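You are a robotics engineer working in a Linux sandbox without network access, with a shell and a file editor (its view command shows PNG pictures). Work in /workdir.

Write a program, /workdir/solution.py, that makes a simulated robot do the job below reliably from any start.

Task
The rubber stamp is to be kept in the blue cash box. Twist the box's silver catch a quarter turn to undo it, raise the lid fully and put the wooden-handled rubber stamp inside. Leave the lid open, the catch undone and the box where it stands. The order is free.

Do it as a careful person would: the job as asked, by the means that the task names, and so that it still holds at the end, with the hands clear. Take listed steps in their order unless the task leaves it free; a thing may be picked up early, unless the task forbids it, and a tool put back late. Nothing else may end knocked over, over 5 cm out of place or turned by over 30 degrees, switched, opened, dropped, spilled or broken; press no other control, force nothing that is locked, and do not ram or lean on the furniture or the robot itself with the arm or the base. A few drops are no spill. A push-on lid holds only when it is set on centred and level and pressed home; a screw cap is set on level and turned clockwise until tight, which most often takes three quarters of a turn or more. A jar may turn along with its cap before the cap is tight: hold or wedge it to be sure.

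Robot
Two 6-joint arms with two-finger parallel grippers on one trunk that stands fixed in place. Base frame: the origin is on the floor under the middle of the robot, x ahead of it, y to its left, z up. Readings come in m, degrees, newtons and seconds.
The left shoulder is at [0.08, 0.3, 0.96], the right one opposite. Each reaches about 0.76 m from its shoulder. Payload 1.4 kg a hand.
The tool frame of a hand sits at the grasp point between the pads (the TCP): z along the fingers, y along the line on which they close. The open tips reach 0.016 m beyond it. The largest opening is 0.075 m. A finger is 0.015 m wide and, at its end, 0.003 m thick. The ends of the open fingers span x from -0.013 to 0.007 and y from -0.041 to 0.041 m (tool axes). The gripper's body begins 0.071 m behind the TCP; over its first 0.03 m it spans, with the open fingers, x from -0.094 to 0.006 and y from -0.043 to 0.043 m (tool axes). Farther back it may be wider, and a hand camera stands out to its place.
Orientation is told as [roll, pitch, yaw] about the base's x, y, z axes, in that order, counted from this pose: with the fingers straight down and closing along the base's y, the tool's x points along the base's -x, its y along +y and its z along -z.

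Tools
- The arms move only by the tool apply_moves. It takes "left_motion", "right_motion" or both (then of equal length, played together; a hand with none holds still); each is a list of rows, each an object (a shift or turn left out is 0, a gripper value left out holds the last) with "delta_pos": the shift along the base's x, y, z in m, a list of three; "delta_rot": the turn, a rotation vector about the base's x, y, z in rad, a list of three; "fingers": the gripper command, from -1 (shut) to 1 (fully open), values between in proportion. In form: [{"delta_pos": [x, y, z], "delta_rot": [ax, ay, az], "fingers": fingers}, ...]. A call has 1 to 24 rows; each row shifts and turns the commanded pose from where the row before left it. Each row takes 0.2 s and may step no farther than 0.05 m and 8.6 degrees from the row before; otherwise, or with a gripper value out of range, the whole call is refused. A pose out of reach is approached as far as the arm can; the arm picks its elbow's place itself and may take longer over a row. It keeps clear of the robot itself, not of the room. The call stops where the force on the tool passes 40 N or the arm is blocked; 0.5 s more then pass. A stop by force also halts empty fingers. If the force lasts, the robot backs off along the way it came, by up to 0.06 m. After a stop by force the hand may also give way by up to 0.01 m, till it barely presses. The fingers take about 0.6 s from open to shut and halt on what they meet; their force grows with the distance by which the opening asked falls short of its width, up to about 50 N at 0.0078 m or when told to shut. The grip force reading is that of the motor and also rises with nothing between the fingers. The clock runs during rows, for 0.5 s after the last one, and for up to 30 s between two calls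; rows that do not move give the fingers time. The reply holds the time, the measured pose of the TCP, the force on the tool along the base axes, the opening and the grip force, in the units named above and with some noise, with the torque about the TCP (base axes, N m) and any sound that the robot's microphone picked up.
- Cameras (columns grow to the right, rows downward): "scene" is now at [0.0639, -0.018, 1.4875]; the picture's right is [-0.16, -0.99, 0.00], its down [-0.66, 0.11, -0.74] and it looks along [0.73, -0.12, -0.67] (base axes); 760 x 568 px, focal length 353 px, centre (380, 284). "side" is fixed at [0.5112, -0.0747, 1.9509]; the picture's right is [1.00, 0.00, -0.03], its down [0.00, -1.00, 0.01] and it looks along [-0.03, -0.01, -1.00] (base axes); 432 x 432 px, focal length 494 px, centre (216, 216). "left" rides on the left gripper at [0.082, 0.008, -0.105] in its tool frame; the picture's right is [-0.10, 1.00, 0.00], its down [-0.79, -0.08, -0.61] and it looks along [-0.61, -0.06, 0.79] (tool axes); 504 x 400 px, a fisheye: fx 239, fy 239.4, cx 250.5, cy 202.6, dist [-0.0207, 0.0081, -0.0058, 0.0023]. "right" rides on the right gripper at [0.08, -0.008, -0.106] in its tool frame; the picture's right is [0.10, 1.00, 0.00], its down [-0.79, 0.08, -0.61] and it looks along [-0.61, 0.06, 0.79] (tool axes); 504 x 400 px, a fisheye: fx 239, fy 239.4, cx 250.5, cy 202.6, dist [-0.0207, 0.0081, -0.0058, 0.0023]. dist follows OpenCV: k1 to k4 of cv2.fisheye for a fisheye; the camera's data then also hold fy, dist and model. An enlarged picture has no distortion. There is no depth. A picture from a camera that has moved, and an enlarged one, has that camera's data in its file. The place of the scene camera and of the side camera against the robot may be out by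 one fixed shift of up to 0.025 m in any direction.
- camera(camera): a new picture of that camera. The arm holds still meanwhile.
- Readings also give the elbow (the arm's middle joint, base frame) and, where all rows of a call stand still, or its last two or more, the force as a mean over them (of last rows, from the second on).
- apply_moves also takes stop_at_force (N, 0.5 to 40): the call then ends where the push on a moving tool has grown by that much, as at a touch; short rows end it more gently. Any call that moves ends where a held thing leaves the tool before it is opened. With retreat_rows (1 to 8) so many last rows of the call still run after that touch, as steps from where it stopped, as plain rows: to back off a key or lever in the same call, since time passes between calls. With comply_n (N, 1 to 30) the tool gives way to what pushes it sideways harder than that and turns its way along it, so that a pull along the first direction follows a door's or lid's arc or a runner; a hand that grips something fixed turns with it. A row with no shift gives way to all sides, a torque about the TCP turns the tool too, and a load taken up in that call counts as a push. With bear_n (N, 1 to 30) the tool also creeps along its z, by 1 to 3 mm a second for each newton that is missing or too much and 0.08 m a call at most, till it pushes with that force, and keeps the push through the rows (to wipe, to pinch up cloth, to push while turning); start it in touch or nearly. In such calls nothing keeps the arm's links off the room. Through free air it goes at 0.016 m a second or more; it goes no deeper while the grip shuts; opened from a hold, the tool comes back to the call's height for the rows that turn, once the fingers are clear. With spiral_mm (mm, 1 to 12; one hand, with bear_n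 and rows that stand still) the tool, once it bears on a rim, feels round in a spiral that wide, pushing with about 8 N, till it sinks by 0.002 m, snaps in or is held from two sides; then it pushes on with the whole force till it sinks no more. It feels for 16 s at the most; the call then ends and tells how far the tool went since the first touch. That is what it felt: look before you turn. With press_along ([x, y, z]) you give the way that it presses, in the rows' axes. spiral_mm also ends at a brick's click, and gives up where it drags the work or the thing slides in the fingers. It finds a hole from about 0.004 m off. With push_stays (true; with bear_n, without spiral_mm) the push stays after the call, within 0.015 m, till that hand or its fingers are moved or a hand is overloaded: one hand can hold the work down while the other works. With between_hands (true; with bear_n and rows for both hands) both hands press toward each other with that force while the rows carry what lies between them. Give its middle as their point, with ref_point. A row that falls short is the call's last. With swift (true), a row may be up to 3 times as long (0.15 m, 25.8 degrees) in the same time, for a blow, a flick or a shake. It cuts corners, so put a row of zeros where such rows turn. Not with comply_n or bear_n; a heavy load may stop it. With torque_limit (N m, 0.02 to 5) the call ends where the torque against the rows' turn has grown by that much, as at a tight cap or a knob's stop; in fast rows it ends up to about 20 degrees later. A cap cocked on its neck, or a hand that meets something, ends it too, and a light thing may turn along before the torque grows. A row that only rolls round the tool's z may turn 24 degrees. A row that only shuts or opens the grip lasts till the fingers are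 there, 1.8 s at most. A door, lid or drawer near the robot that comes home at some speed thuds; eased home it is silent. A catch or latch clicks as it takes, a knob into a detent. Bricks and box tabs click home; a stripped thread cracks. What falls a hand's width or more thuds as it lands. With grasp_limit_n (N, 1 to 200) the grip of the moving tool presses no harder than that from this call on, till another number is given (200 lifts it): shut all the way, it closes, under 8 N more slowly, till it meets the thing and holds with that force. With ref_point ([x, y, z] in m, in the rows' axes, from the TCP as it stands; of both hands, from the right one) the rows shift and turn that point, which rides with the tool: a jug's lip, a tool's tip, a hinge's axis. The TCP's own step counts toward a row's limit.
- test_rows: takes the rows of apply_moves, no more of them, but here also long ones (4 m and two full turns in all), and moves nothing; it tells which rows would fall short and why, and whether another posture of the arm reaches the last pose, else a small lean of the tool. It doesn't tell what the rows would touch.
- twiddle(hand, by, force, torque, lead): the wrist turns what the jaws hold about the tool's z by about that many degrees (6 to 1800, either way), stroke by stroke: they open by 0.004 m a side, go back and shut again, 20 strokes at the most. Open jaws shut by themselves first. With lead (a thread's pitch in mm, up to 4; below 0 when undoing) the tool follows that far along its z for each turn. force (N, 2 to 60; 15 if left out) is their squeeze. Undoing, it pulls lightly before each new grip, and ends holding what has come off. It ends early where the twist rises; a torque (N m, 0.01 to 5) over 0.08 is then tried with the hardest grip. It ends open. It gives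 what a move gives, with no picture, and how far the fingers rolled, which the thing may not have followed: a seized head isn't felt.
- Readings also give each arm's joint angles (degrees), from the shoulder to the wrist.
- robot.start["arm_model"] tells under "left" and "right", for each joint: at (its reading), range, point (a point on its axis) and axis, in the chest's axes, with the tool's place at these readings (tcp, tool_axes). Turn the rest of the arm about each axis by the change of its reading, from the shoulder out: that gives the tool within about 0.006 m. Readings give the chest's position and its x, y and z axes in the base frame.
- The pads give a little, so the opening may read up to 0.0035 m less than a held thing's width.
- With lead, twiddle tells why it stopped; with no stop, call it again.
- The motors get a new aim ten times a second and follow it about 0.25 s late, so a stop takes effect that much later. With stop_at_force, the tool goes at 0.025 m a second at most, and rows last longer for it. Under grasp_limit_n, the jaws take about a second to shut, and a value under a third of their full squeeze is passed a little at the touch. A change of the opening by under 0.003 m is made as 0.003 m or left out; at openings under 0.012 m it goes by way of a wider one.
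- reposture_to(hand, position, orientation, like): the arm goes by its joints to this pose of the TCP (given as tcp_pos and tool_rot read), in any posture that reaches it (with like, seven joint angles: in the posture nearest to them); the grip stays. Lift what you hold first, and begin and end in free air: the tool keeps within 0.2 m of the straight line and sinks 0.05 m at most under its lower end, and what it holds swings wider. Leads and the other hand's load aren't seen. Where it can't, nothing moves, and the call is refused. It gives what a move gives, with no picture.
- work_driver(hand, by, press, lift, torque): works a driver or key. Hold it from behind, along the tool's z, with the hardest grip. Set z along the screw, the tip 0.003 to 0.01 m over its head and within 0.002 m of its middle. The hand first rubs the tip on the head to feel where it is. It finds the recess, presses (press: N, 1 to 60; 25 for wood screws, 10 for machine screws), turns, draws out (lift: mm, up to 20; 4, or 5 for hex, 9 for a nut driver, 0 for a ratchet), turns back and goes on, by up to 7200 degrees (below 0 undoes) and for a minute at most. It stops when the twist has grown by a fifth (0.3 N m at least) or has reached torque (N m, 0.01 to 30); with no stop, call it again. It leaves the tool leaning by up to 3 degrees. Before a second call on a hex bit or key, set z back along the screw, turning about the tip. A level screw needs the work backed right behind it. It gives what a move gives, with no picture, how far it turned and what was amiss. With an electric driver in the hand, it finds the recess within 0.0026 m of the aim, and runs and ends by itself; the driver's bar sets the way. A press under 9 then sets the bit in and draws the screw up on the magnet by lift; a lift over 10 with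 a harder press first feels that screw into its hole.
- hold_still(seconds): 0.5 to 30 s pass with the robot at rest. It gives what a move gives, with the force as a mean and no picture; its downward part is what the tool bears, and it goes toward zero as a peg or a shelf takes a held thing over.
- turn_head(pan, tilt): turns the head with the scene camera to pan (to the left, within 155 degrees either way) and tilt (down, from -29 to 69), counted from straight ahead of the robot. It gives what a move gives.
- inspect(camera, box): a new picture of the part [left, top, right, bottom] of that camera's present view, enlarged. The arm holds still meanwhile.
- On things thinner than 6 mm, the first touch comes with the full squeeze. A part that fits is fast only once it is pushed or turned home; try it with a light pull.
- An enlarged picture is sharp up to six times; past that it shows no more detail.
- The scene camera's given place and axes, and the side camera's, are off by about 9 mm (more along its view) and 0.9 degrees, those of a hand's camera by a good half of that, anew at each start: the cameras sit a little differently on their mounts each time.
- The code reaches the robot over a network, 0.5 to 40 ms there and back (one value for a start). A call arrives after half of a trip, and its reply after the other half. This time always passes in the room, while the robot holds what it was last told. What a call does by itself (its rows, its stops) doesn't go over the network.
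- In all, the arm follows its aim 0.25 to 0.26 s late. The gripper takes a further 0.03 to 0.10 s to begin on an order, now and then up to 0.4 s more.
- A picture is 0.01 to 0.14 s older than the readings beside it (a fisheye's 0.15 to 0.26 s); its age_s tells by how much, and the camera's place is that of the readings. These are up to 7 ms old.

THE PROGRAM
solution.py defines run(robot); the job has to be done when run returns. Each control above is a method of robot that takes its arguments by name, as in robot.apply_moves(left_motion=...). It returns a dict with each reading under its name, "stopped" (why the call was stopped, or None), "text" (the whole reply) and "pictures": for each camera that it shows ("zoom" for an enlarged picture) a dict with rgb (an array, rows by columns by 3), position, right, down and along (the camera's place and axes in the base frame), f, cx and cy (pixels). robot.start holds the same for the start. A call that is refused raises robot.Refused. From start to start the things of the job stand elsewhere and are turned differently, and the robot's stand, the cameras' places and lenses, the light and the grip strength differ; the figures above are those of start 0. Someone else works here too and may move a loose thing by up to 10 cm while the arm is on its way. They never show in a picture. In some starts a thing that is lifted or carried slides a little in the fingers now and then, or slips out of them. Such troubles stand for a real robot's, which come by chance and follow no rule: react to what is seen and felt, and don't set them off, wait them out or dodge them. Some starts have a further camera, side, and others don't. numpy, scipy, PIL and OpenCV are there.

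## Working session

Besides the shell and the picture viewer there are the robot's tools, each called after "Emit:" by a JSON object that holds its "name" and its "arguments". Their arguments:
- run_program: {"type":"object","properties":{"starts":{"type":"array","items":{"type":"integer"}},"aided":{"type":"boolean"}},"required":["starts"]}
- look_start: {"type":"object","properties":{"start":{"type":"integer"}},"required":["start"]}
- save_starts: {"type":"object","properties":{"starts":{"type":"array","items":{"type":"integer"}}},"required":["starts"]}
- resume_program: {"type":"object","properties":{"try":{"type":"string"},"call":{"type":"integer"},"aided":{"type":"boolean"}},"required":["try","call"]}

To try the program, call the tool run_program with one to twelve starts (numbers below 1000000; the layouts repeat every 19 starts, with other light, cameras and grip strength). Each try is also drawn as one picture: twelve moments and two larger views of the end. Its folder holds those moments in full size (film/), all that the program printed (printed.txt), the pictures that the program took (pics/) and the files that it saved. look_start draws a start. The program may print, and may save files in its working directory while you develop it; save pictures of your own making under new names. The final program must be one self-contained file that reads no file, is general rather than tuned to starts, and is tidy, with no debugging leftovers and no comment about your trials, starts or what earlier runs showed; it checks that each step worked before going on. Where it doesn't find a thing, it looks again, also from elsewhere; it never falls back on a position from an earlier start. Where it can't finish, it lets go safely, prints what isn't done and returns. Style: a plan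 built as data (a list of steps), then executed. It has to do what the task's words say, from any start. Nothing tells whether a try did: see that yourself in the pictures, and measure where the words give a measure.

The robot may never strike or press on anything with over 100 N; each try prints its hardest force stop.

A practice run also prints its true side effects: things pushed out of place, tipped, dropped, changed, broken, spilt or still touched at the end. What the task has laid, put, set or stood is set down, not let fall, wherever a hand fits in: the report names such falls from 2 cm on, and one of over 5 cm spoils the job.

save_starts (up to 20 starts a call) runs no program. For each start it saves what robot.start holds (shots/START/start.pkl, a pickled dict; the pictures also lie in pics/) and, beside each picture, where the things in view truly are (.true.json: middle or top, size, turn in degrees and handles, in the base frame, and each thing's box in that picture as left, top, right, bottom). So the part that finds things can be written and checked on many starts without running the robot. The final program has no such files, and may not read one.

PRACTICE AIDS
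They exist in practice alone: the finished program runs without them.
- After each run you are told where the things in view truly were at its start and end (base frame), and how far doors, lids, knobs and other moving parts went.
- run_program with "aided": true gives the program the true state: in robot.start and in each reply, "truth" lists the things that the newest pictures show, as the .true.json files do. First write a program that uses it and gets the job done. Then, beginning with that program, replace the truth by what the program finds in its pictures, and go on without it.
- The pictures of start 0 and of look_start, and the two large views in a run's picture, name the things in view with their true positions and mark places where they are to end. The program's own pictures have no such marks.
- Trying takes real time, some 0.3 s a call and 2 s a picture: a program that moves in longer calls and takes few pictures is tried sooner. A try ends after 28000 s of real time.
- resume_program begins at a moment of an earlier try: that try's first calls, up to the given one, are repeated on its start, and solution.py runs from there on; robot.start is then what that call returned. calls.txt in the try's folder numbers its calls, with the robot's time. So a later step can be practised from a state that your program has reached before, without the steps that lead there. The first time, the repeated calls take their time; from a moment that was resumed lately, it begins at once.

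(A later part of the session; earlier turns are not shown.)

```bash
cd /workdir; cat src/d_arm.py src/e_plan.py
```

```text
# ---------------------------------------------------------------- what is known

JOINT_ERROR, HEAD_ERROR = np.array([1, 1.5, 1.5, 2, 2, 4.]), np.repeat([0.016, 0.013], 3)
SLOTS = {'left': np.s_[0:6], 'right': np.s_[6:12], 'head': np.s_[12:18], 'box': np.s_[18:21]}


class Belief:
    """A Kalman filter over the errors of the joint readings, the head camera's offset and the box's x, y and yaw."""

    def __init__(self):
        self.mean, self.cov = np.zeros(21), np.diag(np.r_[JOINT_ERROR, JOINT_ERROR, HEAD_ERROR, 0, 0, 0] ** 2)

    def box(self, mean=None):
        return stand(*(self.mean if mean is None else mean)[SLOTS['box']], TABLE_Z)

    def loosen(self, slot, spread):
        self.cov[SLOTS[slot], SLOTS[slot]] += np.diag(np.square(spread))

    def move_box(self, box, spread):
        self.mean[SLOTS['box']] = box[0, 3], box[1, 3], yaw_of(box)
        self.loosen('box', spread)

    def slopes(self, place):
        return np.stack([difference(place(self.mean + 1e-5 * e), place(self.mean)) / 1e-5 for e in np.eye(len(self.mean))], 1)

    def see_box(self, view, camera, lid):
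        """Fits the box's edges in a picture; camera gives its pose for a state of the filter. False if they are not there."""
        M = inv(camera(self.mean)) @ self.box()
        H = self.slopes(lambda mean: inv(camera(mean)) @ self.box(mean))
        root = np.linalg.cholesky(H @ self.cov @ H.T + np.diag(np.repeat([0.5 * MM, 0.003], 3) ** 2))
        u, cov, share = fit_edges(view, lambda u: twist(root @ u, M[:3, 3]) @ M, np.ones(6), box_edges(M, lid))
        if share < 0.7:
            return False
        gain = self.cov @ H.T @ inv(root).T
        self.mean += gain @ u
        self.cov -= gain @ (np.eye(6) - cov) @ gain.T
        return True

    def see_at(self, place, point, noise):
        """Takes in that the pose which place gives for a state of the filter lies at a point."""
        H = self.slopes(place)[:3]
        gain = self.cov @ H.T @ inv(H @ self.cov @ H.T + np.diag(np.square(noise)))
        self.mean += gain @ (point - place(self.mean)[:3, 3])
        self.cov -= gain @ H @ self.cov


# ---------------------------------------------------------------- moving the arms

FRICTION_LAG = np.array([0.17, 0.55, 0.4, 0.25, 0.3, 0.22])
STIFFNESS = np.array([90, 90, 90, 20, 20, 15.])
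MOST_GIVE = 0.064
TIP_ZOOM = [160, 130, 350, 280]


def rows_needed(hand, path, pace):
    """How many rows of apply_moves each small step of a path of joint angles takes, at pace degrees a row."""
    tools = fk(hand, path)
    shift = np.linalg.norm(np.diff(tools[:, :3, 3], axis=0), axis=1)
    turn = np.linalg.norm(np.diff(tools[:, :3, :3], axis=0), axis=(1, 2)) / np.sqrt(2)
    return np.max([np.abs(np.diff(path, axis=0)).max(1) / pace, shift / 0.046, np.degrees(turn) / 8], 0)


def drive(paths, pace=6.5):
    """Leads one arm or both through rows of joint angles, by at most pace degrees a row."""
    arms = list(paths)
    qs = [np.array([nearest_angles(arm.hand, arm.aim) for arm in arms])]
    for goals in zip(*paths.values()):
        goals = np.array([arm.command(q) for arm, q in zip(arms, goals)])
        rows = max(8 * rows_needed(arm.hand, np.linspace(qs[-1][k], goals[k], 9), pace).max() for k, arm in enumerate(arms))
        qs += list(np.linspace(qs[-1], goals, 2 + int(rows))[1:])
    for first in range(1, len(qs), 24):
        motions = {}
        for k, arm in enumerate(arms):
            aims = [arm.aim] + [fk(arm.hand, q[k]) for q in qs[first:first + 24]]
            steps = [difference(after, before).tolist() for before, after in zip(aims, aims[1:])]
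            motions[arm.hand + '_motion'] = [{'delta_pos': step[:3], 'delta_rot': step[3:]} for step in steps]
            arm.aim = aims[-1]
        reply = arms[0].robot.apply_moves(**motions)
        cut_short = reply['stopped'] or ('a pose was out of reach' if 'out of reach' in reply['text'] else None)
        for arm in arms:
            arm.take(reply)
            arm.settled = False
            if cut_short:
                arm.aim, arm.aim_known = arm.read_pose, False
        if cut_short:
            raise Trouble(cut_short)


class Arm:
    """One arm. Joint angles are true ones: the readings plus the errors that its camera has shown."""

    def __init__(self, robot, hand, belief):
        self.robot, self.hand, self.belief = robot, hand, belief
        self.take(robot.start)
        self.aim, self.aim_known, self.calibrated, self.settled = self.read_pose, False, False, True
        self.lag = np.array([-FRICTION_LAG, FRICTION_LAG])
        self.lens = View(robot.start['pictures'][hand])
        self.eye = inv(self.lens.pose) @ self.read_pose

    def take(self, reply):
        R = Rotation.from_euler('xyz', reply[self.hand + '_tool_rot'], degrees=True).as_matrix() @ rot(Y, 180)
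        self.read_pose = pose(R, reply[self.hand + '_tcp_pos'])
        self.read_q = ik(self.hand, self.read_pose)
        self.read_q[2] = max(self.read_q[2], Q_LOW[2])
        self.opening = reply[self.hand + '_opening']

    @property
    def error(self):
        return self.belief.mean[SLOTS[self.hand]]

    @property
    def q(self):
        return self.read_q + self.error

    @property
    def tool(self):
        return fk(self.hand, self.q)

    def camera(self, mean):
        return fk(self.hand, self.read_q + mean[SLOTS[self.hand]]) @ inv(self.eye)

    def command(self, q):
        """The readings to aim for at true joint angles. An elbow that is too straight is bent with the tool kept in line."""
        q = q - self.error
        return np.clip(ik(self.hand, fk(self.hand, q)) if q[2] < Q_LOW[2] else q, Q_LOW, Q_HIGH)

    def anchor(self):
        """In free air, sets the commanded pose outright if it is not known."""
        if not self.aim_known:
            angles = Rotation.from_matrix(self.aim[:3, :3] @ rot(Y, 180)).as_euler('xyz', degrees=True)
            self.take(self.robot.reposture_to(hand=self.hand, position=self.aim[:3, 3].tolist(), orientation=angles.tolist()))
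            self.aim_known = True

    def travel(self, path):
        """A move through free air, after which the joints' lag and errors are no longer as well known."""
        self.belief.loosen(self.hand, np.minimum(np.abs(path[-1] - self.q).max() / 60, 0.5) * np.ones(6))
        self.lag = np.array([-FRICTION_LAG, FRICTION_LAG]) + self.lag.mean(0) / 2
        drive({self: path})

    def leads(self, tools, forces=None, pad=TIP_Z * Z):
        """Commands for tool poses: ahead of each joint by its lag, and by its give under a force at a point of the tool."""
        path, last = [], self.q
        for k, tool in enumerate(tools):
            q = nearest_angles(self.hand, tool)
            up = ramp(q - last, -0.12, 0.12)
            path.append(q + (1 - up) * self.lag[0] + up * self.lag[1])
            if forces is not None:
                J = jacobian(self.hand, q)
                give = np.degrees(np.degrees(np.r_[forces[k], np.cross(tool[:3, :3] @ pad, forces[k])] @ J) / STIFFNESS)
                path[-1] += give / max(np.linalg.norm(J[:3] @ give) / MOST_GIVE, 1)
            last = q
        return path

    def slide(self, tools, forces=None, pad=TIP_Z * Z, pace=1.5):
        drive({self: self.leads(tools, forces, pad)}, pace)

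    def creep(self, tool, tries=2, within=MM):
        """A short, exact move in free air. It learns how far each joint trails its command, going down and going up."""
        goal, weights = nearest_angles(self.hand, tool), np.repeat([1, 0.15], 3)
        tool, J = fk(self.hand, goal), weights[:, None] * jacobian(self.hand, goal)
        for _ in range(tries):
            up = ramp(goal - self.q, -0.12, 0.12)
            self.slide([tool])
            short = np.linalg.solve(J.T @ J + (0.5 * MM) ** 2 * np.eye(6), J.T @ (weights * difference(tool, self.tool)))
            lag = np.clip(self.lag + 0.7 * np.array([1 - up, up]) * short, -2, 2)
            self.lag = np.array([np.minimum(lag[0], lag.mean(0)), np.maximum(lag[1], lag.mean(0))])
            if np.linalg.norm(self.tool[:3, 3] - tool[:3, 3]) < within:
                break

    def grip(self, opening, newtons=200):
        rows = [{'fingers': 2 * min(opening / FULL_OPENING, 1) - 1}]
        self.take(self.robot.apply_moves(**{self.hand + '_motion': rows}, grasp_limit_n=newtons))

    def hide_hand(self, view):
        view.hidden[:] = 0
        for part in np.split(finger_points(self.opening), 2) + [surface(block(-100, 8, -60, 60, -90, -62), 0.02)]:
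            view.hide(apply(self.eye, part), 5)
        return view

    def view(self, zoom=None):
        """A picture from the hand. It is older than the readings, so the arm first has to come to rest."""
        if not self.settled:
            self.take(self.robot.hold_still(seconds=0.5))
            self.settled = True
        return self.hide_hand(take_picture(self.robot, self.hand, zoom))

    def calibrate(self):
        """Finds from the open fingertips how the camera sits on the hand."""
        view = self.view(TIP_ZOOM)
        seen = find_fingertips(view)
        if seen is None:
            return
        tips = np.array([[5 * MM, side * (self.opening / 2 + 1.5 * MM), TIP_Z] for side in (-1, 1)])

        def misfit(x):
            pixels = view.project(apply(twist(x, np.zeros(3)) @ self.eye, tips))
            return np.r_[(pixels - seen).ravel() / 0.5, x[:3] / 0.005, x[3:] / 0.01]

        fit = least_squares(misfit, np.zeros(6))
        if fit.cost < 20:
            self.eye, self.calibrated = twist(fit.x, np.zeros(3)) @ self.eye, True


# ---------------------------------------------------------------- planning
#
# A score is the least margin that a plan leaves, in mm to the nearest obstacle or degrees to a joint's limit,
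# less a little for awkwardness. path(box) gives a plan's tool poses for wherever the box is then seen to be.

Plan = namedtuple('Plan', 'score hand opening pad path tools')
FEASIBLE, COMFORTABLE = 2, 6


def best_of(plans):
    return max(plans, key=lambda plan: plan.score)


def tool_axes(yaw, pitch, roll):
    """With all three zero the fingers point ahead and the camera hangs below them."""
    return rot(Z, yaw) @ rot(Y, 90 + pitch) @ rot(Z, roll)


def tool_at(R, pad, point):
    """The tool pose with axes R that brings its point pad to a point."""
    return pose(R, point - (R @ pad[..., None])[..., 0])


def bearing(hand, point):
    offset = point - SHOULDER[hand]
    return np.degrees(np.arctan2(offset[..., 1], offset[..., 0]))


def margins(hand, tools, opening, *groups, most=200):
    """For rows of tool poses: the joint room, and the clearance from each group of obstacles if worth working out."""
    q = ik(hand, tools)
    room = joint_room(q)
    least = room.min(1)
    some = np.argsort(-np.minimum(least, 15), kind='stable')[:min(most, np.sum(least > -25))]
    gaps = np.full((len(groups),) + room.shape, -99.)
    if len(some):
        centres, radii = arm_balls(hand, q[some], opening, 1 if len(some) < 100 else 3)
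        gaps[:, some] = [nearest(centres, obstacles, radii) for obstacles in groups]
    return (room, *(np.where(gaps == -99, np.minimum(room, 0) - 99, gaps)))


def wing_top(angle):
    """Where a finger lies on the catch's wing as it rolls the wing over."""
    a = np.radians(angle)
    return np.stack([0 * a - 110, 12.5 * np.sin(a), 29 + 13 * np.cos(a) + 2.5 * np.sin(a)], -1) * MM


OVER_THE_WING = np.array([-15, 0, 22]) * MM


def plan_catch(box, around):
    """How to lay the flat of a finger on the wing. The plan's path takes points in the box's frame."""
    near = around + [(box, part) for part in (SHUT_BOX, TAB, PIN, HOOK_SWEEP)]
    points = np.vstack([wing_top(0) + OVER_THE_WING, wing_top(np.array([0, 45, 90]))])

    def plan(hand, side, opening):
        pad = np.array([-0.003, side * (opening / 2 + 0.004), 0.009])

        def score(P):
            R = tool_axes(*P.T)
            room, gap = (m.min(1) for m in margins(hand, tool_at(R[:, None], pad, apply(box, points)), opening, near))
            flat = R @ unit(np.array([0, side, 0.13])) @ box[:3, :3]
            tilt, across = np.degrees(np.arccos(-flat[:, 2])), np.degrees(np.arcsin(flat[:, 1]))
            awkward = 1.5 * ramp(tilt, 20, 40) + np.maximum(tilt - 35, 0) + 4 * ramp(np.abs(across - 17), 2, 35) + (opening > 0)
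            return np.minimum(np.minimum(room / 2, gap), 8) + np.minimum(room, 30) / 30 + np.minimum(gap, 15) / 20 - awkward + 3

        P, best = search(score, [bearing(hand, box[:3, 3]), 20, -90 * side], [85, 22, 27], 800)
        R = tool_axes(*P)
        return Plan(best, hand, opening, pad, lambda box, point: tool_at(R, pad, apply(box, point)), tool_at(R, pad, apply(box, points)))

    return best_of(plan(*way) for way in itertools.product(SHOULDER, (-1, 1), (0, FULL_OPENING)))


TAB_GRIP, OFF_THE_TAB = np.array([-93.5, -68, 62]) * MM, -0.025 * X


def plan_lid(box, around):
    """How to pinch the lid's tab, by its faces or by its ends, and go round with it.

    The plan's path takes the lid's angle and an offset in the lid's frame. The tab may turn between the pads.
    """
    angles, pad = np.array([0, 0, 25, 50, 72, 90, 102.]), np.array([-0.001, 0, 0.011])
    offsets = np.vstack([OFF_THE_TAB, np.zeros((len(angles) - 1, 3))])

    def plan(hand, roll):
        by_ends = roll % 180 == 0
        width = np.ptp(TAB, axis=0)[1 if by_ends else 2]

        def path(P, box, angle, offset=0):
            share = np.asarray(angle) / 100
            spin, lean, skew = (P[..., k] * (1 - share) + P[..., k + 1] * share for k in (0, 2, 4))
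            R = rot(X, roll + lean) @ rot(Y, 90) @ rot(Z, skew) @ rot(Y, spin)
            return box @ lid_pose(angle) @ tool_at(R, pad, TAB_GRIP + offset + P[..., 6:] * Y)

        def score(P):
            room, gap, face = margins(hand, path(P[:, None], box, angles, offsets), width, around + [(box, WING_SWEEP)],
                                      [(box, TRAY), (box @ lid_pose(angles), LID)])
            reach = np.minimum(room[:, :-1].min(1), room[:, -1] + 20)
            awkward = np.abs(P[:, 2:6]).mean(1) / 20 + (1 if by_ends else np.abs(P[:, 0] - P[:, 1]) / 100)
            margin = np.minimum(np.minimum(reach / 2, gap.min(1) + 2), np.minimum(2 * face.min(1) + 4, 8))
            return margin + np.minimum(room.min(1), 30) / 20 - awkward

        P, best = search(score, np.zeros(7), [105, 105, 10, 10, 10, 10, 0 if by_ends else 0.015], 1000, rounds=8)
        return Plan(best, hand, width + 0.021, pad, lambda *where: path(P, *where), path(P, box, angles, offsets))

    return best_of(plan(*way) for way in itertools.product(SHOULDER, (-90, 0, 90, 180)))


def between(first, last, share):
    """Places of the box on the way from one to another."""
    x, y = (first[k, 3] * (1 - share) + last[k, 3] * share for k in (0, 1))
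    return stand(x, y, yaw_of(first) + share * yaw_of(inv(first) @ last), TABLE_Z)


SQUEEZE, BOX_DRAG, DRAG_RADIUS = 9.5, 7, 0.115


def drag_on(box, goal):
    """The force and the torque that it takes to slide the box towards a goal."""
    shift, turn = (goal - box)[:3, 3], np.radians(yaw_of(inv(box) @ goal)) * DRAG_RADIUS
    size = np.sqrt(shift @ shift + turn ** 2 + 1e-12)
    return BOX_DRAG * shift / size, BOX_DRAG * DRAG_RADIUS * turn / size


def grasp_forces(contacts, force, torque):
    """The forces at two opposite contacts (each a point and an outward normal) that add up to a force and a torque."""
    points, normals = np.swapaxes(contacts, 0, 1)
    forces, along = force / 2 - SQUEEZE * normals, np.cross(Z, normals)
    rub = (torque - np.cross(points, forces)[:, 2].sum()) / np.cross(points, along)[:, 2].sum()
    return forces + np.clip(rub, -0.4 * SQUEEZE, 0.4 * SQUEEZE) * along, rub


def rub_needed(pair, box, goal):
    """The friction (N) that each of a pair of hands needs in order to slide the box towards a goal."""
    force, torque = drag_on(box, goal)
    return abs(grasp_forces([plan.pad for plan in pair], force @ box[:3, :3], torque)[1])


def plan_swivel(box, goal, lid, around):
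    """How two shut hands hold the tray between their tips to slide it to a goal.

    Gives two plans, whose path takes the box's first and last place, the share of the way and a distance off the face.
    Their pad field holds the point that is touched and the outward normal there.
    """
    shares, offs = np.array([0, 0, 0.5, 1, 1]), np.array([30, 10, 10, 10, 30]) * MM
    tips, pad = finger_points(0), 0.014 * Z
    tips = tips[tips[:, 2] > 0.011] - pad

    def plan(hand, point, outward):
        def path(P, box, goal, share, off=0):
            place = between(box, goal, share)
            R = tool_axes(P[..., 0] + P[..., 1] * share, P[..., 2], P[..., 3])
            normal = place[..., :3, :3] @ outward
            depth = np.max(-(normal[..., None, :] @ R)[..., 0, :] @ tips.T, -1) + off
            return tool_at(R, pad, apply(place, point) + depth[..., None] * normal)

        def score(P):
            tools = path(P[:, None], box, goal, shares, offs)
            room, gap, face = margins(hand, tools, 0, around, box_parts(between(box, goal, shares), lid), most=90)
            glancing = dot(tools[..., :3, 2], between(box, goal, shares)[:, :3, :3] @ outward).max(1)
            margin = np.minimum(np.minimum(room / 2, gap - 3), 3 * face - 20).min(1)
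            return np.minimum(margin, 9) - 6 * ramp(glancing, -0.6, 0) - np.abs(P[:, 3]) / 200

        turn = yaw_of(inv(box) @ goal)
        P, best = search(score, [bearing(hand, apply(box, point)), turn / 2, 35, 0], [80, abs(turn) / 2, 30, 105], 600, 40, 5)
        return Plan(best, hand, 0, np.array([point, outward]), lambda *where: path(P, *where), path(P, box, goal, shares, offs))

    def merit(pair):
        return min(plan.score for plan in pair) + sum(plan.score for plan in pair) / 10 - 1.5 * rub_needed(pair, box, goal)

    pairs = []
    for axis in (1, 0):
        outward, along = np.eye(3)[axis] * np.sign(box[1, axis] + goal[1, axis]), np.eye(3)[1 - axis]
        sides = [[plan(hand, (sign * outward + offset * along) * TRAY[1] + 0.035 * Z, sign * outward)
                  for offset in (-0.78, -0.4, 0, 0.4, 0.78)] for hand, sign in zip(SHOULDER, (1, -1))]
        pairs += itertools.product(*sides)
        if merit(max(pairs, key=merit)) > COMFORTABLE:
            break
    return list(max(pairs, key=merit))


def slides_both_ways(first, last, around):
    for box, goal in ((first, last), (last, first)):
        pair = plan_swivel(box, goal, 0, around)
        if min(plan.score for plan in pair) < 0 or rub_needed(pair, box, goal) > 0.25 * SQUEEZE:
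            return False
    return True


STAMP_OPENING, KNOB_PAD = 0.06, np.array([-0.002, 0, 0.006])
OVER_THE_RIM = 0.068


def backed_off(tool):
    return pose(p=0.018 * Z - 0.04 * tool[..., :3, 2]) @ tool


def knob_margin(hand, R, knob, around, extra=()):
    """The margin with the pads at the knob, backed off from there and in any extra poses that follow from the first."""
    tool = tool_at(R, KNOB_PAD, knob)
    tools = np.stack([tool, backed_off(tool)] + [shift @ tool for shift in extra], 1)
    return np.minimum(*margins(hand, tools, STAMP_OPENING, around, most=400)).min(1)


def plan_pick(hand, stamp, around, lean=None):
    """How to take the stamp by its knob. The plan's pad field holds the tool's pitch and roll, which lean can fix."""
    knob = apply(stamp, KNOB)

    def score(P):
        R = tool_axes(*P.T)
        tool = tool_at(R, KNOB_PAD, knob)
        own = np.minimum(*(nearest(apply(tool, finger_points(opening)), [(stamp, STAMP_BLOCK), (stamp, STAMP_NECK)])
                           for opening in (2 * KNOB_RADIUS, STAMP_OPENING)))
        margin = np.minimum(knob_margin(hand, R, knob, around), 2 * own + 10)
        askew = np.degrees(np.arcsin(np.abs(R[:, :, 1] @ stamp[:3, 2])))
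        return np.minimum(margin, 14) - askew / 20 - np.abs(P[:, 0] - bearing(hand, knob)) / 50 - np.abs(P[:, 1] - 40) / 50

    middle, span = ((40, 0), (42, 64)) if lean is None else (lean, (0, 0))
    P, best = search(score, np.r_[bearing(hand, knob), middle], np.r_[85, span], 600 if lean is None else 60, rounds=6)
    return Plan(best, hand, STAMP_OPENING, P[1:], lambda knob: tool_at(tool_axes(*P), KNOB_PAD, knob), None)


def plan_drop(hand, box, height, around, lean=None):
    """How to set the stamp down in the open box with its knob at a height. The pad field is as for plan_pick."""
    reach = 0.041 if height > 2 * KNOB_RADIUS else 0.075

    def knob(P, box):
        return apply(box, P[..., 3:] @ np.eye(2, 3) + (FLOOR_OF_TRAY + height) * Z)

    def score(P):
        margin = knob_margin(hand, tool_axes(*P[:, :3].T), knob(P, box), around + hollow_box(box), [pose(p=OVER_THE_RIM * Z)])
        return np.minimum(margin, 14) - np.abs(P[:, 2]) / 10 - P[:, 1] / 30 - 10 * np.linalg.norm(P[:, 3:], axis=1) + 2

    middle, span = ((55, 0), (20, 25)) if lean is None else (lean, (0, 0))
    P, best = search(score, np.r_[bearing(hand, box[:3, 3]), middle, 0, 0], np.r_[80, span, 0.081 - reach, 0.121 - reach], 1500)
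    return Plan(best, hand, STAMP_OPENING, P[1:3], lambda box: tool_at(tool_axes(*P[:3]), KNOB_PAD, knob(P, box)), None)


def reach_knobs(hand, knobs, lean, around):
    """For each place of the knob, the best margin with the tool at this pitch and roll, and the yaw that gives it."""
    yaws = bearing(hand, knobs) + np.array([0, -20, 20, -40, 40, -60, 60])[:, None]
    scores = np.array([knob_margin(hand, tool_axes(yaw, *lean), knobs, around) for yaw in yaws])
    return scores.max(0), np.take_along_axis(yaws, np.argmax(np.minimum(scores, 16), 0)[None], 0)[0]


def route(hand, start, goal, opening, obstacles, load=None):
    """Joint angles that lead from start to goal clear of the obstacles; a load (points in the tool's frame) stays low."""
    def gaps(q, stride=1):
        gap = clearance(hand, q, opening, obstacles, stride)
        return gap if load is None else np.minimum(gap, nearest(apply(fk(hand, q), load), obstacles) + 12)

    def way_out(q):
        """Short straight steps of the tool into freer air."""
        steps, directions = [q], unit(surface(block(-1, 1, -1, 1, -1, 1), MM))
        for _ in range(3):
            now = gaps(steps[-1])
            if now > 22:
                break
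            tries = ik(hand, pose(p=directions[:, None] * [[0.005], [0.01]]) @ fk(hand, steps[-1]))
            gain = np.where(joint_room(tries).min(1) > 0, gaps(tries).sum(1) - 2 * now, 0)
            if gain.max() < 3:
                break
            steps.append(tries[np.argmax(gain), 1])
        return steps

    goal = np.clip(goal, Q_LOW, Q_HIGH)
    head, tail = (way_out(start), way_out(goal)[::-1]) if np.abs(goal - start).max() > 12 else ([start], [goal])
    first, last = head[-1], tail[0]
    shares = np.linspace(0, 1, int(np.clip(np.abs(last - first).max() / 2.5, 12, 40)))
    bulges = np.stack([np.sin(np.pi * shares) ** 0.8, np.sin(2 * np.pi * shares)], 1)

    def paths(P):
        return np.clip(first + shares[:, None] * (last - first) + bulges @ P.reshape(-1, 2, 6), Q_LOW, Q_HIGH)

    def score(P):
        q = paths(P)
        cost = np.mean((np.maximum(40 - gaps(q, 7), 0) / 10) ** 3, 1) + np.linalg.norm(np.diff(q, axis=1), axis=2).sum(1) / 50
        if load is not None:
            carried = apply(fk(hand, q), load)
            height, ahead = carried[..., 2].min(2) - TABLE_Z, carried[..., 0].mean(2)
            cost += np.mean(np.maximum(height - 0.02, 0) / 0.03 + 6 * ramp(-ahead, -0.56, -0.46), 1)
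        return -cost

    path = paths(np.zeros(12))[0]
    straight = gaps(path)
    if load is not None or np.any(straight < np.minimum(np.interp(shares, [0, 0.3, 0.7, 1], [straight[0] - 2, 35, 35, straight[-1] - 2]), 35)):
        for width in (15, 35, 60):
            path = paths(search(score, np.zeros(12), np.repeat([width, width / 2], 6), 60, 32, 6)[0])[0]
            if gaps(path).min() > min(12, straight[0] - 3, straight[-1] - 3):
                break
        else:
            raise Trouble('there is no free way for the %s arm' % hand)
    path = np.vstack([head, path[1:-1], tail])
    pace = np.clip(gaps(path, 3)[1:] / 8, 2, 6 if load is None else 3)
    pace[-2:] = np.minimum(pace[-2:], (4, 2))
    clock = np.r_[0, np.cumsum(1.15 * rows_needed(hand, path, pace) + 1e-6)]
    return np.stack([np.interp(np.linspace(0, clock[-1], 2 + int(clock[-1]))[1:], clock, angles) for angles in path.T], 1)


def viewpoint(arm, near, points, obstacles, merit=lambda eyes: 0):
    """Joint angles close to near at which the hand's camera has the points in its picture; merit rates its place."""
    leeway, near = arm.hide_hand(arm.lens).leeway(), np.clip(near, Q_LOW, Q_HIGH)

    def score(P):
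        to_camera = arm.eye @ inv(fk(arm.hand, near + P))
        pixels = np.minimum(leeway(apply(to_camera, points)), 30)
        shown = np.mean(ramp(pixels, -5, 20) + pixels / 100, 1)
        safe = np.minimum(clearance(arm.hand, near + P, arm.opening, obstacles, 5) - 40, 2 * joint_room(near + P) - 10)
        return 2 * shown + merit(inv(to_camera)[:, :3, 3]) + np.minimum(safe, 0) / 20 - np.linalg.norm(P, axis=1) / 200

    return near + search(score, np.zeros(6), [45, 50, 60, 50, 60, 70], 1200, 100, 9)[0]
```

```bash
cd /workdir; sed -n 1,340p src/f_job.py
```

```text
# ---------------------------------------------------------------- the job

READY = np.array([0, 0, 85, 35, 0, 0.])
PARKED = {'left': np.array([12, -22, 102, 45, 0, 0.]), 'right': np.array([-12, -22, 102, 45, 0, 0.])}
WORKTOP, AROUND_BOX = corners(block(420, 900, -480, 400, 900, 960)), corners(block(-125, 125, -135, 135, 0, 80))
AROUND_STAMP, STAMP_MATCH = corners(block(-60, 60, -60, 60, -30, 50)), 0.48
SWIVELS = (0, 15, -15, 20, -20, 25, -25, 30, -30, 40, -40, 50, -50, 60, -60)


class Job:
    """The robot and what it knows of the box and the stamp."""

    def __init__(self, robot):
        self.robot, self.belief = robot, Belief()
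        self.arms = {hand: Arm(robot, hand, self.belief) for hand in SHOULDER}
        self.head = View(robot.start['pictures']['scene'])
        self.hands_up = self.box_found = self.box_measured = self.box_touched = False
        self.catch, self.lid, self.front_votes = None, 0, 0
        self.first_place = self.stamp = self.holder = self.held = self.taken_at = None
        self.way_is_clear = self.misled = False

    @property
    def box(self):
        return self.belief.box()

    @property
    def home(self):
        """Where the box is to stay."""
        return self.box if self.first_place is None else self.first_place

    # ------------------------------------------------------------ getting about

    def around(self, stamp=True, room=ROOM):
        known = stamp and self.stamp is not None
        return room + ([(self.stamp, STAMP_BLOCK), (self.stamp, STAMP_HANDLE)] if known else [])

    def obstacles(self, arm, room=ROOM):
        other = [part for other in self.arms.values() if other is not arm for part in arm_bounds(other.hand, other.q)]
        return self.around(room=room) + other + (hollow_box(self.box, self.lid) if self.box_found else [])

    def go(self, arm, goal, room=ROOM):
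        arm.travel(route(arm.hand, arm.q, goal, arm.opening, self.obstacles(arm, room)))

    def park(self, *hands):
        for hand in hands or SHOULDER:
            arm = self.arms[hand]
            if np.abs(arm.q - PARKED[hand]).max() > 8:
                self.go(arm, PARKED[hand])
            arm.anchor()

    def take_arm(self, hand):
        self.park(*(other for other in SHOULDER if other != hand))
        return self.arms[hand]

    def raise_hands(self):
        arms = self.arms.values()
        if not self.hands_up:
            drive({arm: [ik(arm.hand, pose(p=0.11 * Z) @ arm.tool)] for arm in arms})
            self.hands_up = True
        for change in ([0, 0, 0, 0, 0, 0], [0, -10, 10, -10, 15, 0], [0, -10, 10, 0, -15, 25]):
            for arm in arms:
                if not arm.calibrated:
                    arm.grip(FULL_OPENING)
                    drive({arm: [READY + change]})
                    arm.calibrate()
        drive({arm: [PARKED[arm.hand]] for arm in arms})
        self.park()
        self.turn_head(-3, 43)

    def hands_ready(self):
        return all(arm.calibrated for arm in self.arms.values())

    def turn_head(self, pan, tilt):
        self.robot.turn_head(pan=pan, tilt=tilt)
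        self.head = take_picture(self.robot, 'scene')
        self.belief.loosen('head', HEAD_ERROR / 4)

    def head_camera(self, mean=None):
        offset = (self.belief.mean if mean is None else mean)[SLOTS['head']]
        return twist(offset, self.head.pose[:3, 3]) @ self.head.pose

    def head_view(self, points):
        """An enlarged picture of the points from the head, with the arms marked as hiding what is behind them."""
        to_camera = inv(self.head_camera())
        view = take_picture(self.robot, 'scene', self.head.frame(apply(to_camera, points)))
        for arm in self.arms.values():
            centres, radii = arm_balls(arm.hand, arm.q, arm.opening)
            centres = apply(to_camera, centres)
            for pixel, radius in zip(view.project(centres), (radii + 0.015) * view.focal[0] / np.maximum(centres[:, 2], 0.1)):
                cv2.circle(view.hidden, np.clip(pixel, -4000, 4000).astype(int), int(radius), 1, -1)
        return view

    def head_turns(self):
        """Lets the caller look, and look again with the head turned to either side."""
        self.park()
        yield
        for pan, tilt in ((-25, 45), (20, 45), (-3, 43)):
            self.park()
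            self.turn_head(pan, tilt)
            yield

    # ------------------------------------------------------------ seeing the box

    def find_box(self):
        for _ in self.head_turns():
            if self.spot_box():
                return
        raise Trouble('the blue cash box is not to be seen')

    def spot_box(self):
        """Finds the box, its front and the angle of its lid from the head."""
        view, camera = self.head_view(WORKTOP + [0, 0, 0.18 * (self.catch is not None)] * (WORKTOP > 0.95)), self.head_camera()
        cover, before, to_camera = blue_cover(view), self.box, inv(camera)

        def score(P):
            return np.array([cover(to_camera @ stand(x, y, yaw, TABLE_Z), lid) for x, y, yaw, lid in P])

        if self.box_found:
            lids = (0,) if self.catch is None else (0, LID_OPEN)
            fits = [search(score, [*before[:2, 3], yaw_of(before), lid], [0.12, 0.12, 60, 0], 400, 40, 8) for lid in lids]
            P = max(fits, key=lambda fit: fit[1])[0]
        else:
            blue = blur(ramp(view.blue, -0.25, 0.15) * (1 - view.hidden), 0.05 * view.focal[0])
            ray = camera[:3, :3] @ view.rays(np.unravel_index(np.argmax(blue), blue.shape)[::-1])
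            middle = camera[:3, 3] + ray * (TABLE_Z + 0.06 - camera[2, 3]) / ray[2]
            P = search(score, [*middle[:2], 0, 0], [0.08, 0.08, 100, 0], 250, 40, 6)[0]
        self.belief.move_box(stand(*P[:3], TABLE_Z), [0.015, 0.015, 3])
        if not all(self.belief.see_box(view, self.head_camera, P[3]) for _ in range(2)):
            self.belief.move_box(before, np.zeros(3))
            return False
        if not self.box_found:
            view = self.head_view(apply(self.box, AROUND_BOX))
            self.belief.see_box(view, self.head_camera, 0)
            self.tell_front(view, self.head_camera())
        elif self.first_place is not None and not self.box_touched and np.linalg.norm((self.box - before)[:3, 3]) > 0.025:
            self.first_place = self.box @ inv(before) @ self.first_place
        self.box_found, self.box_touched, self.lid = True, False, P[3]
        return True

    def tell_front(self, view, camera):
        """Adds a picture's evidence on which of the long faces has the catch."""
        M = inv(camera) @ self.box
        self.front_votes += silver_votes(view, M) - silver_votes(view, M @ stand(0, 0, 180))
        if self.front_votes < 0:
            self.front_votes *= -1
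            self.belief.move_box(self.box @ stand(0, 0, 180), np.zeros(3))

    def see_box(self, arm, view=None):
        self.belief.loosen(arm.hand, np.full(6, 0.1))
        self.belief.loosen('box', [0.5 * MM, 0.5 * MM, 0.1])
        view = view or arm.view()
        return self.belief.see_box(view, arm.camera, self.lid) and self.belief.see_box(view, arm.camera, self.lid)

    def survey_box(self, arm, near, **options):
        """Fixes the hand's place against the box from a viewpoint close to the joint angles near."""
        points = options.pop('points', apply(self.box, surface(SHUT_BOX, 0.09)))
        self.go(arm, viewpoint(arm, near, points, self.obstacles(arm), **options))
        view = arm.view()
        if not self.see_box(arm, view):
            raise Trouble('the box is not where it was seen')
        return view

    def measure_box(self):
        """Looks at the box with both hands, which also shows how far the head's camera is out."""
        for hand in SHOULDER:
            def facing(eyes):
                return ramp(np.abs(unit(apply(inv(self.box), eyes))[:, 0]), 0.3, 0.7) * (self.front_votes < 6)

            arm = self.take_arm(hand)
            self.tell_front(self.survey_box(arm, PARKED[hand], merit=facing), arm.camera(self.belief.mean))
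        self.park()
        self.box_measured = True

    def touch_box(self, spread):
        self.first_place, self.box_touched = self.home, True
        self.belief.loosen('box', spread)

    # ------------------------------------------------------------ making room

    def nearest_place(self, *planners, start, stamp=True):
        """The place of the box, turned as little as possible from start, at which all these planners succeed.

        A box that has an end towards the robot may also be turned about a point near one of its ends.
        """
        pivots = (0, 0.07, -0.07) if abs(start[0, 1]) > 0.7 else (0,)
        moves = [(abs(turn) + 200 * abs(pivot), turn, pivot) for turn in SWIVELS for pivot in pivots if turn or not pivot]
        tried = []
        for cost, turn, pivot in sorted(moves, key=lambda move: move[0]):
            place, score = start @ turn_about(pivot * Y, rot(Z, turn)), np.inf
            for planner in planners:
                if score > -5:
                    score = min(score, planner(place, self.around(stamp)).score)
            if score > FEASIBLE and turn == 0 or score > COMFORTABLE and slides_both_ways(start, place, self.around(stamp)):
                return place
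            tried.append((score - cost / 20, place))
        score, place = max(tried, key=lambda scored: scored[0])
        if score < -2:
            raise Trouble('it is out of reach, however the box is turned')
        return place

    def box_is_at(self, place, within=0.008):
        return np.linalg.norm(apply(self.box, corners(TRAY)) - apply(place, corners(TRAY)), axis=1).max() < within

    def swivel(self, goal):
        """Slides the box to a goal between the tips of both hands."""
        plans = plan_swivel(self.box, goal, self.lid, self.around())
        if min(plan.score for plan in plans) < -3:
            raise Trouble('the hands cannot get at both sides of the box')
        pairs, before, loaded = [(self.arms[plan.hand], plan) for plan in plans], self.box, self.stamp_is_inside()
        for arm, plan in pairs:
            arm.grip(0)
            self.survey_box(arm, ik(arm.hand, plan.path(self.box, goal, 0, 0.03)))
            self.go(arm, ik(arm.hand, plan.path(self.box, goal, 0, 0.03)))
            self.see_box(arm)
        box = self.box
        if np.linalg.norm((box - before)[:3, 3]) > 0.03:
            raise Trouble('the box is not where it was seen')
        goal = goal if self.first_place is not None else box @ inv(before) @ goal

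        force, torque = drag_on(box, goal)

        def squeeze(shares, firm, driving=0, off=0):
            axes, contacts = between(box, goal, shares)[:, :3, :3], np.array([plan.pad for plan in plans])
            forces = np.array([grasp_forces(contacts, force @ R, torque)[0] for R in axes])
            forces = driving * forces - (1 - driving) * firm * SQUEEZE * contacts[:, 1]
            drive({arm: arm.leads(plan.path(box, goal, shares, off), (axes @ forces[:, k, :, None])[..., 0])
                   for k, (arm, plan) in enumerate(pairs)}, 1.5)

        for arm, plan in pairs:
            arm.creep(plan.path(box, goal, 0, 0.005), 3, 2 * MM)
        self.touch_box([0.005, 0.005, 2])
        shares = np.zeros(1)
        try:
            squeeze(shares, 0.2)
            for share in np.linspace(0, 1, 2 + int(abs(yaw_of(inv(box) @ goal)) / 15))[1:]:
                shares = np.linspace(shares[-1], share, 4)
                self.belief.move_box(between(box, goal, share), np.zeros(3))
                squeeze(shares, 1, 1)
                if any((arm.tool - plan.path(box, goal, share))[:3, 3] @ self.box[:3, :3] @ plan.pad[1] < -0.02 for arm, plan in pairs):
                    raise Trouble('a finger has slipped off the box')
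        finally:
            squeeze(shares[-1:], 0)
            squeeze(shares[-1:], 0, off=0.03)
        self.find_box()
        if loaded:
            self.stamp = self.box @ inv(before) @ self.stamp

    def shift_box(self, goal, within):
        for _ in range(3):
            if self.box_is_at(goal, within):
                return
            self.swivel(goal)

    def put_box_back(self):
        self.swivel(self.home)

    def box_is_back(self):
        return self.box_is_at(self.home, 0.022)

    # ------------------------------------------------------------ the catch

    def catch_place(self, stamp=True):
        """Where the box has to stand for the catch; if it must be turned for the lid too, the one turn serves both."""
        if plan_lid(self.home, self.around(stamp)).score > FEASIBLE:
            return self.nearest_place(plan_catch, start=self.home, stamp=stamp)
        return self.nearest_place(plan_lid, plan_catch, start=self.home, stamp=stamp)

    def see_catch(self, arm, near):
        box = self.box

        def facing(eyes):
            local = apply(inv(box), eyes) - CATCH_PIVOT
            return ramp(-unit(local)[:, 0], 0, 0.45) - 3 * np.abs(np.linalg.norm(local, axis=1) - 0.22)

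        points = np.vstack([surface(SHUT_BOX, 0.13), surface(HOOK_SWEEP, 0.03)])
        view = self.survey_box(arm, near, points=apply(box, points), merit=facing)
        M = inv(arm.camera(self.belief.mean)) @ self.box
        close = arm.view(view.frame(apply(M, corners(HOOK_SWEEP)), 0.9))
        angle = catch_angle(close, inv(close.pose) @ view.pose @ M)
        if angle is None:
            if self.catch is None:
                self.tell_front(view, arm.camera(self.belief.mean))
            raise Trouble('the catch is not to be seen')
        self.catch = angle

    def undo_catch(self):
        """Lays a finger on the catch's wing and rolls it over, so that nothing pushes the box sideways."""
        if plan_catch(self.box, self.around()).score < FEASIBLE:
            self.shift_box(self.catch_place(), 0.025)
        plan = plan_catch(self.box, self.around())
        if plan.score < 0:
            raise Trouble('the catch is out of reach')
        arm = self.take_arm(plan.hand)
        arm.grip(plan.opening)
        near = ik(arm.hand, plan.path(self.box, wing_top(0) + OVER_THE_WING))
        self.see_catch(arm, near)
        if self.catch_is_undone():
            return
        top = wing_top(np.clip(self.catch, 0, 60)) - 2 * MM * Y
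        self.go(arm, ik(arm.hand, plan.path(self.box, top + 2 * OVER_THE_WING)))
        self.see_box(arm)
        try:
            arm.slide([plan.path(self.box, top + OVER_THE_WING)])
            arm.creep(plan.path(self.box, top + 0.01 * Z), 3)
            self.see_box(arm)
            arm.creep(plan.path(self.box, top + 0.004 * Z), 4)
            self.touch_box([0.002, 0.002, 0.7])
            felt_level = self.roll_wing(arm, plan, top)
        finally:
            arm.slide([plan.path(self.box, wing_top(CATCH_UNDONE) + way) for way in (0, 0.014 * Z, 2 * OVER_THE_WING)])
        self.see_catch(arm, near)
        if felt_level and self.catch > 65:
            self.catch = CATCH_UNDONE

    def roll_wing(self, arm, plan, top):
        """Presses on the wing and drags it over. True if the finger ends where the level wing would bear it."""
        def press(point, along, down):
            arm.slide([plan.path(self.box, point)], [self.box[:3, :3] @ (along * Y - down * Z)], plan.pad)
            return apply(inv(self.box) @ arm.tool, plan.pad)

        press(top, 0, 2)
        press(top, 0, 8)
        for ahead, along in ((3, 2), (7, 3.5), (11, 5), (15, 6)):
            _, y, z = press(top + ahead * MM * Y, along, 8)
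            if y > 0.016 or z < CATCH_PIVOT[2] + 0.002:
                break
        return -0.007 < press(wing_top(CATCH_UNDONE), 1, 6)[2] - wing_top(CATCH_UNDONE)[2] < 0.001

    def catch_is_undone(self):
        return self.catch is not None and self.catch > CATCH_UNDONE - 8

    # ------------------------------------------------------------ the lid

    def raise_lid(self):
        """Pinches the tab and leads the lid round to its stop."""
        if not self.box_is_back() and plan_lid(self.home, self.around()).score > COMFORTABLE:
            self.shift_box(self.home, 0.022)
        if plan_lid(self.box, self.around()).score < FEASIBLE:
```

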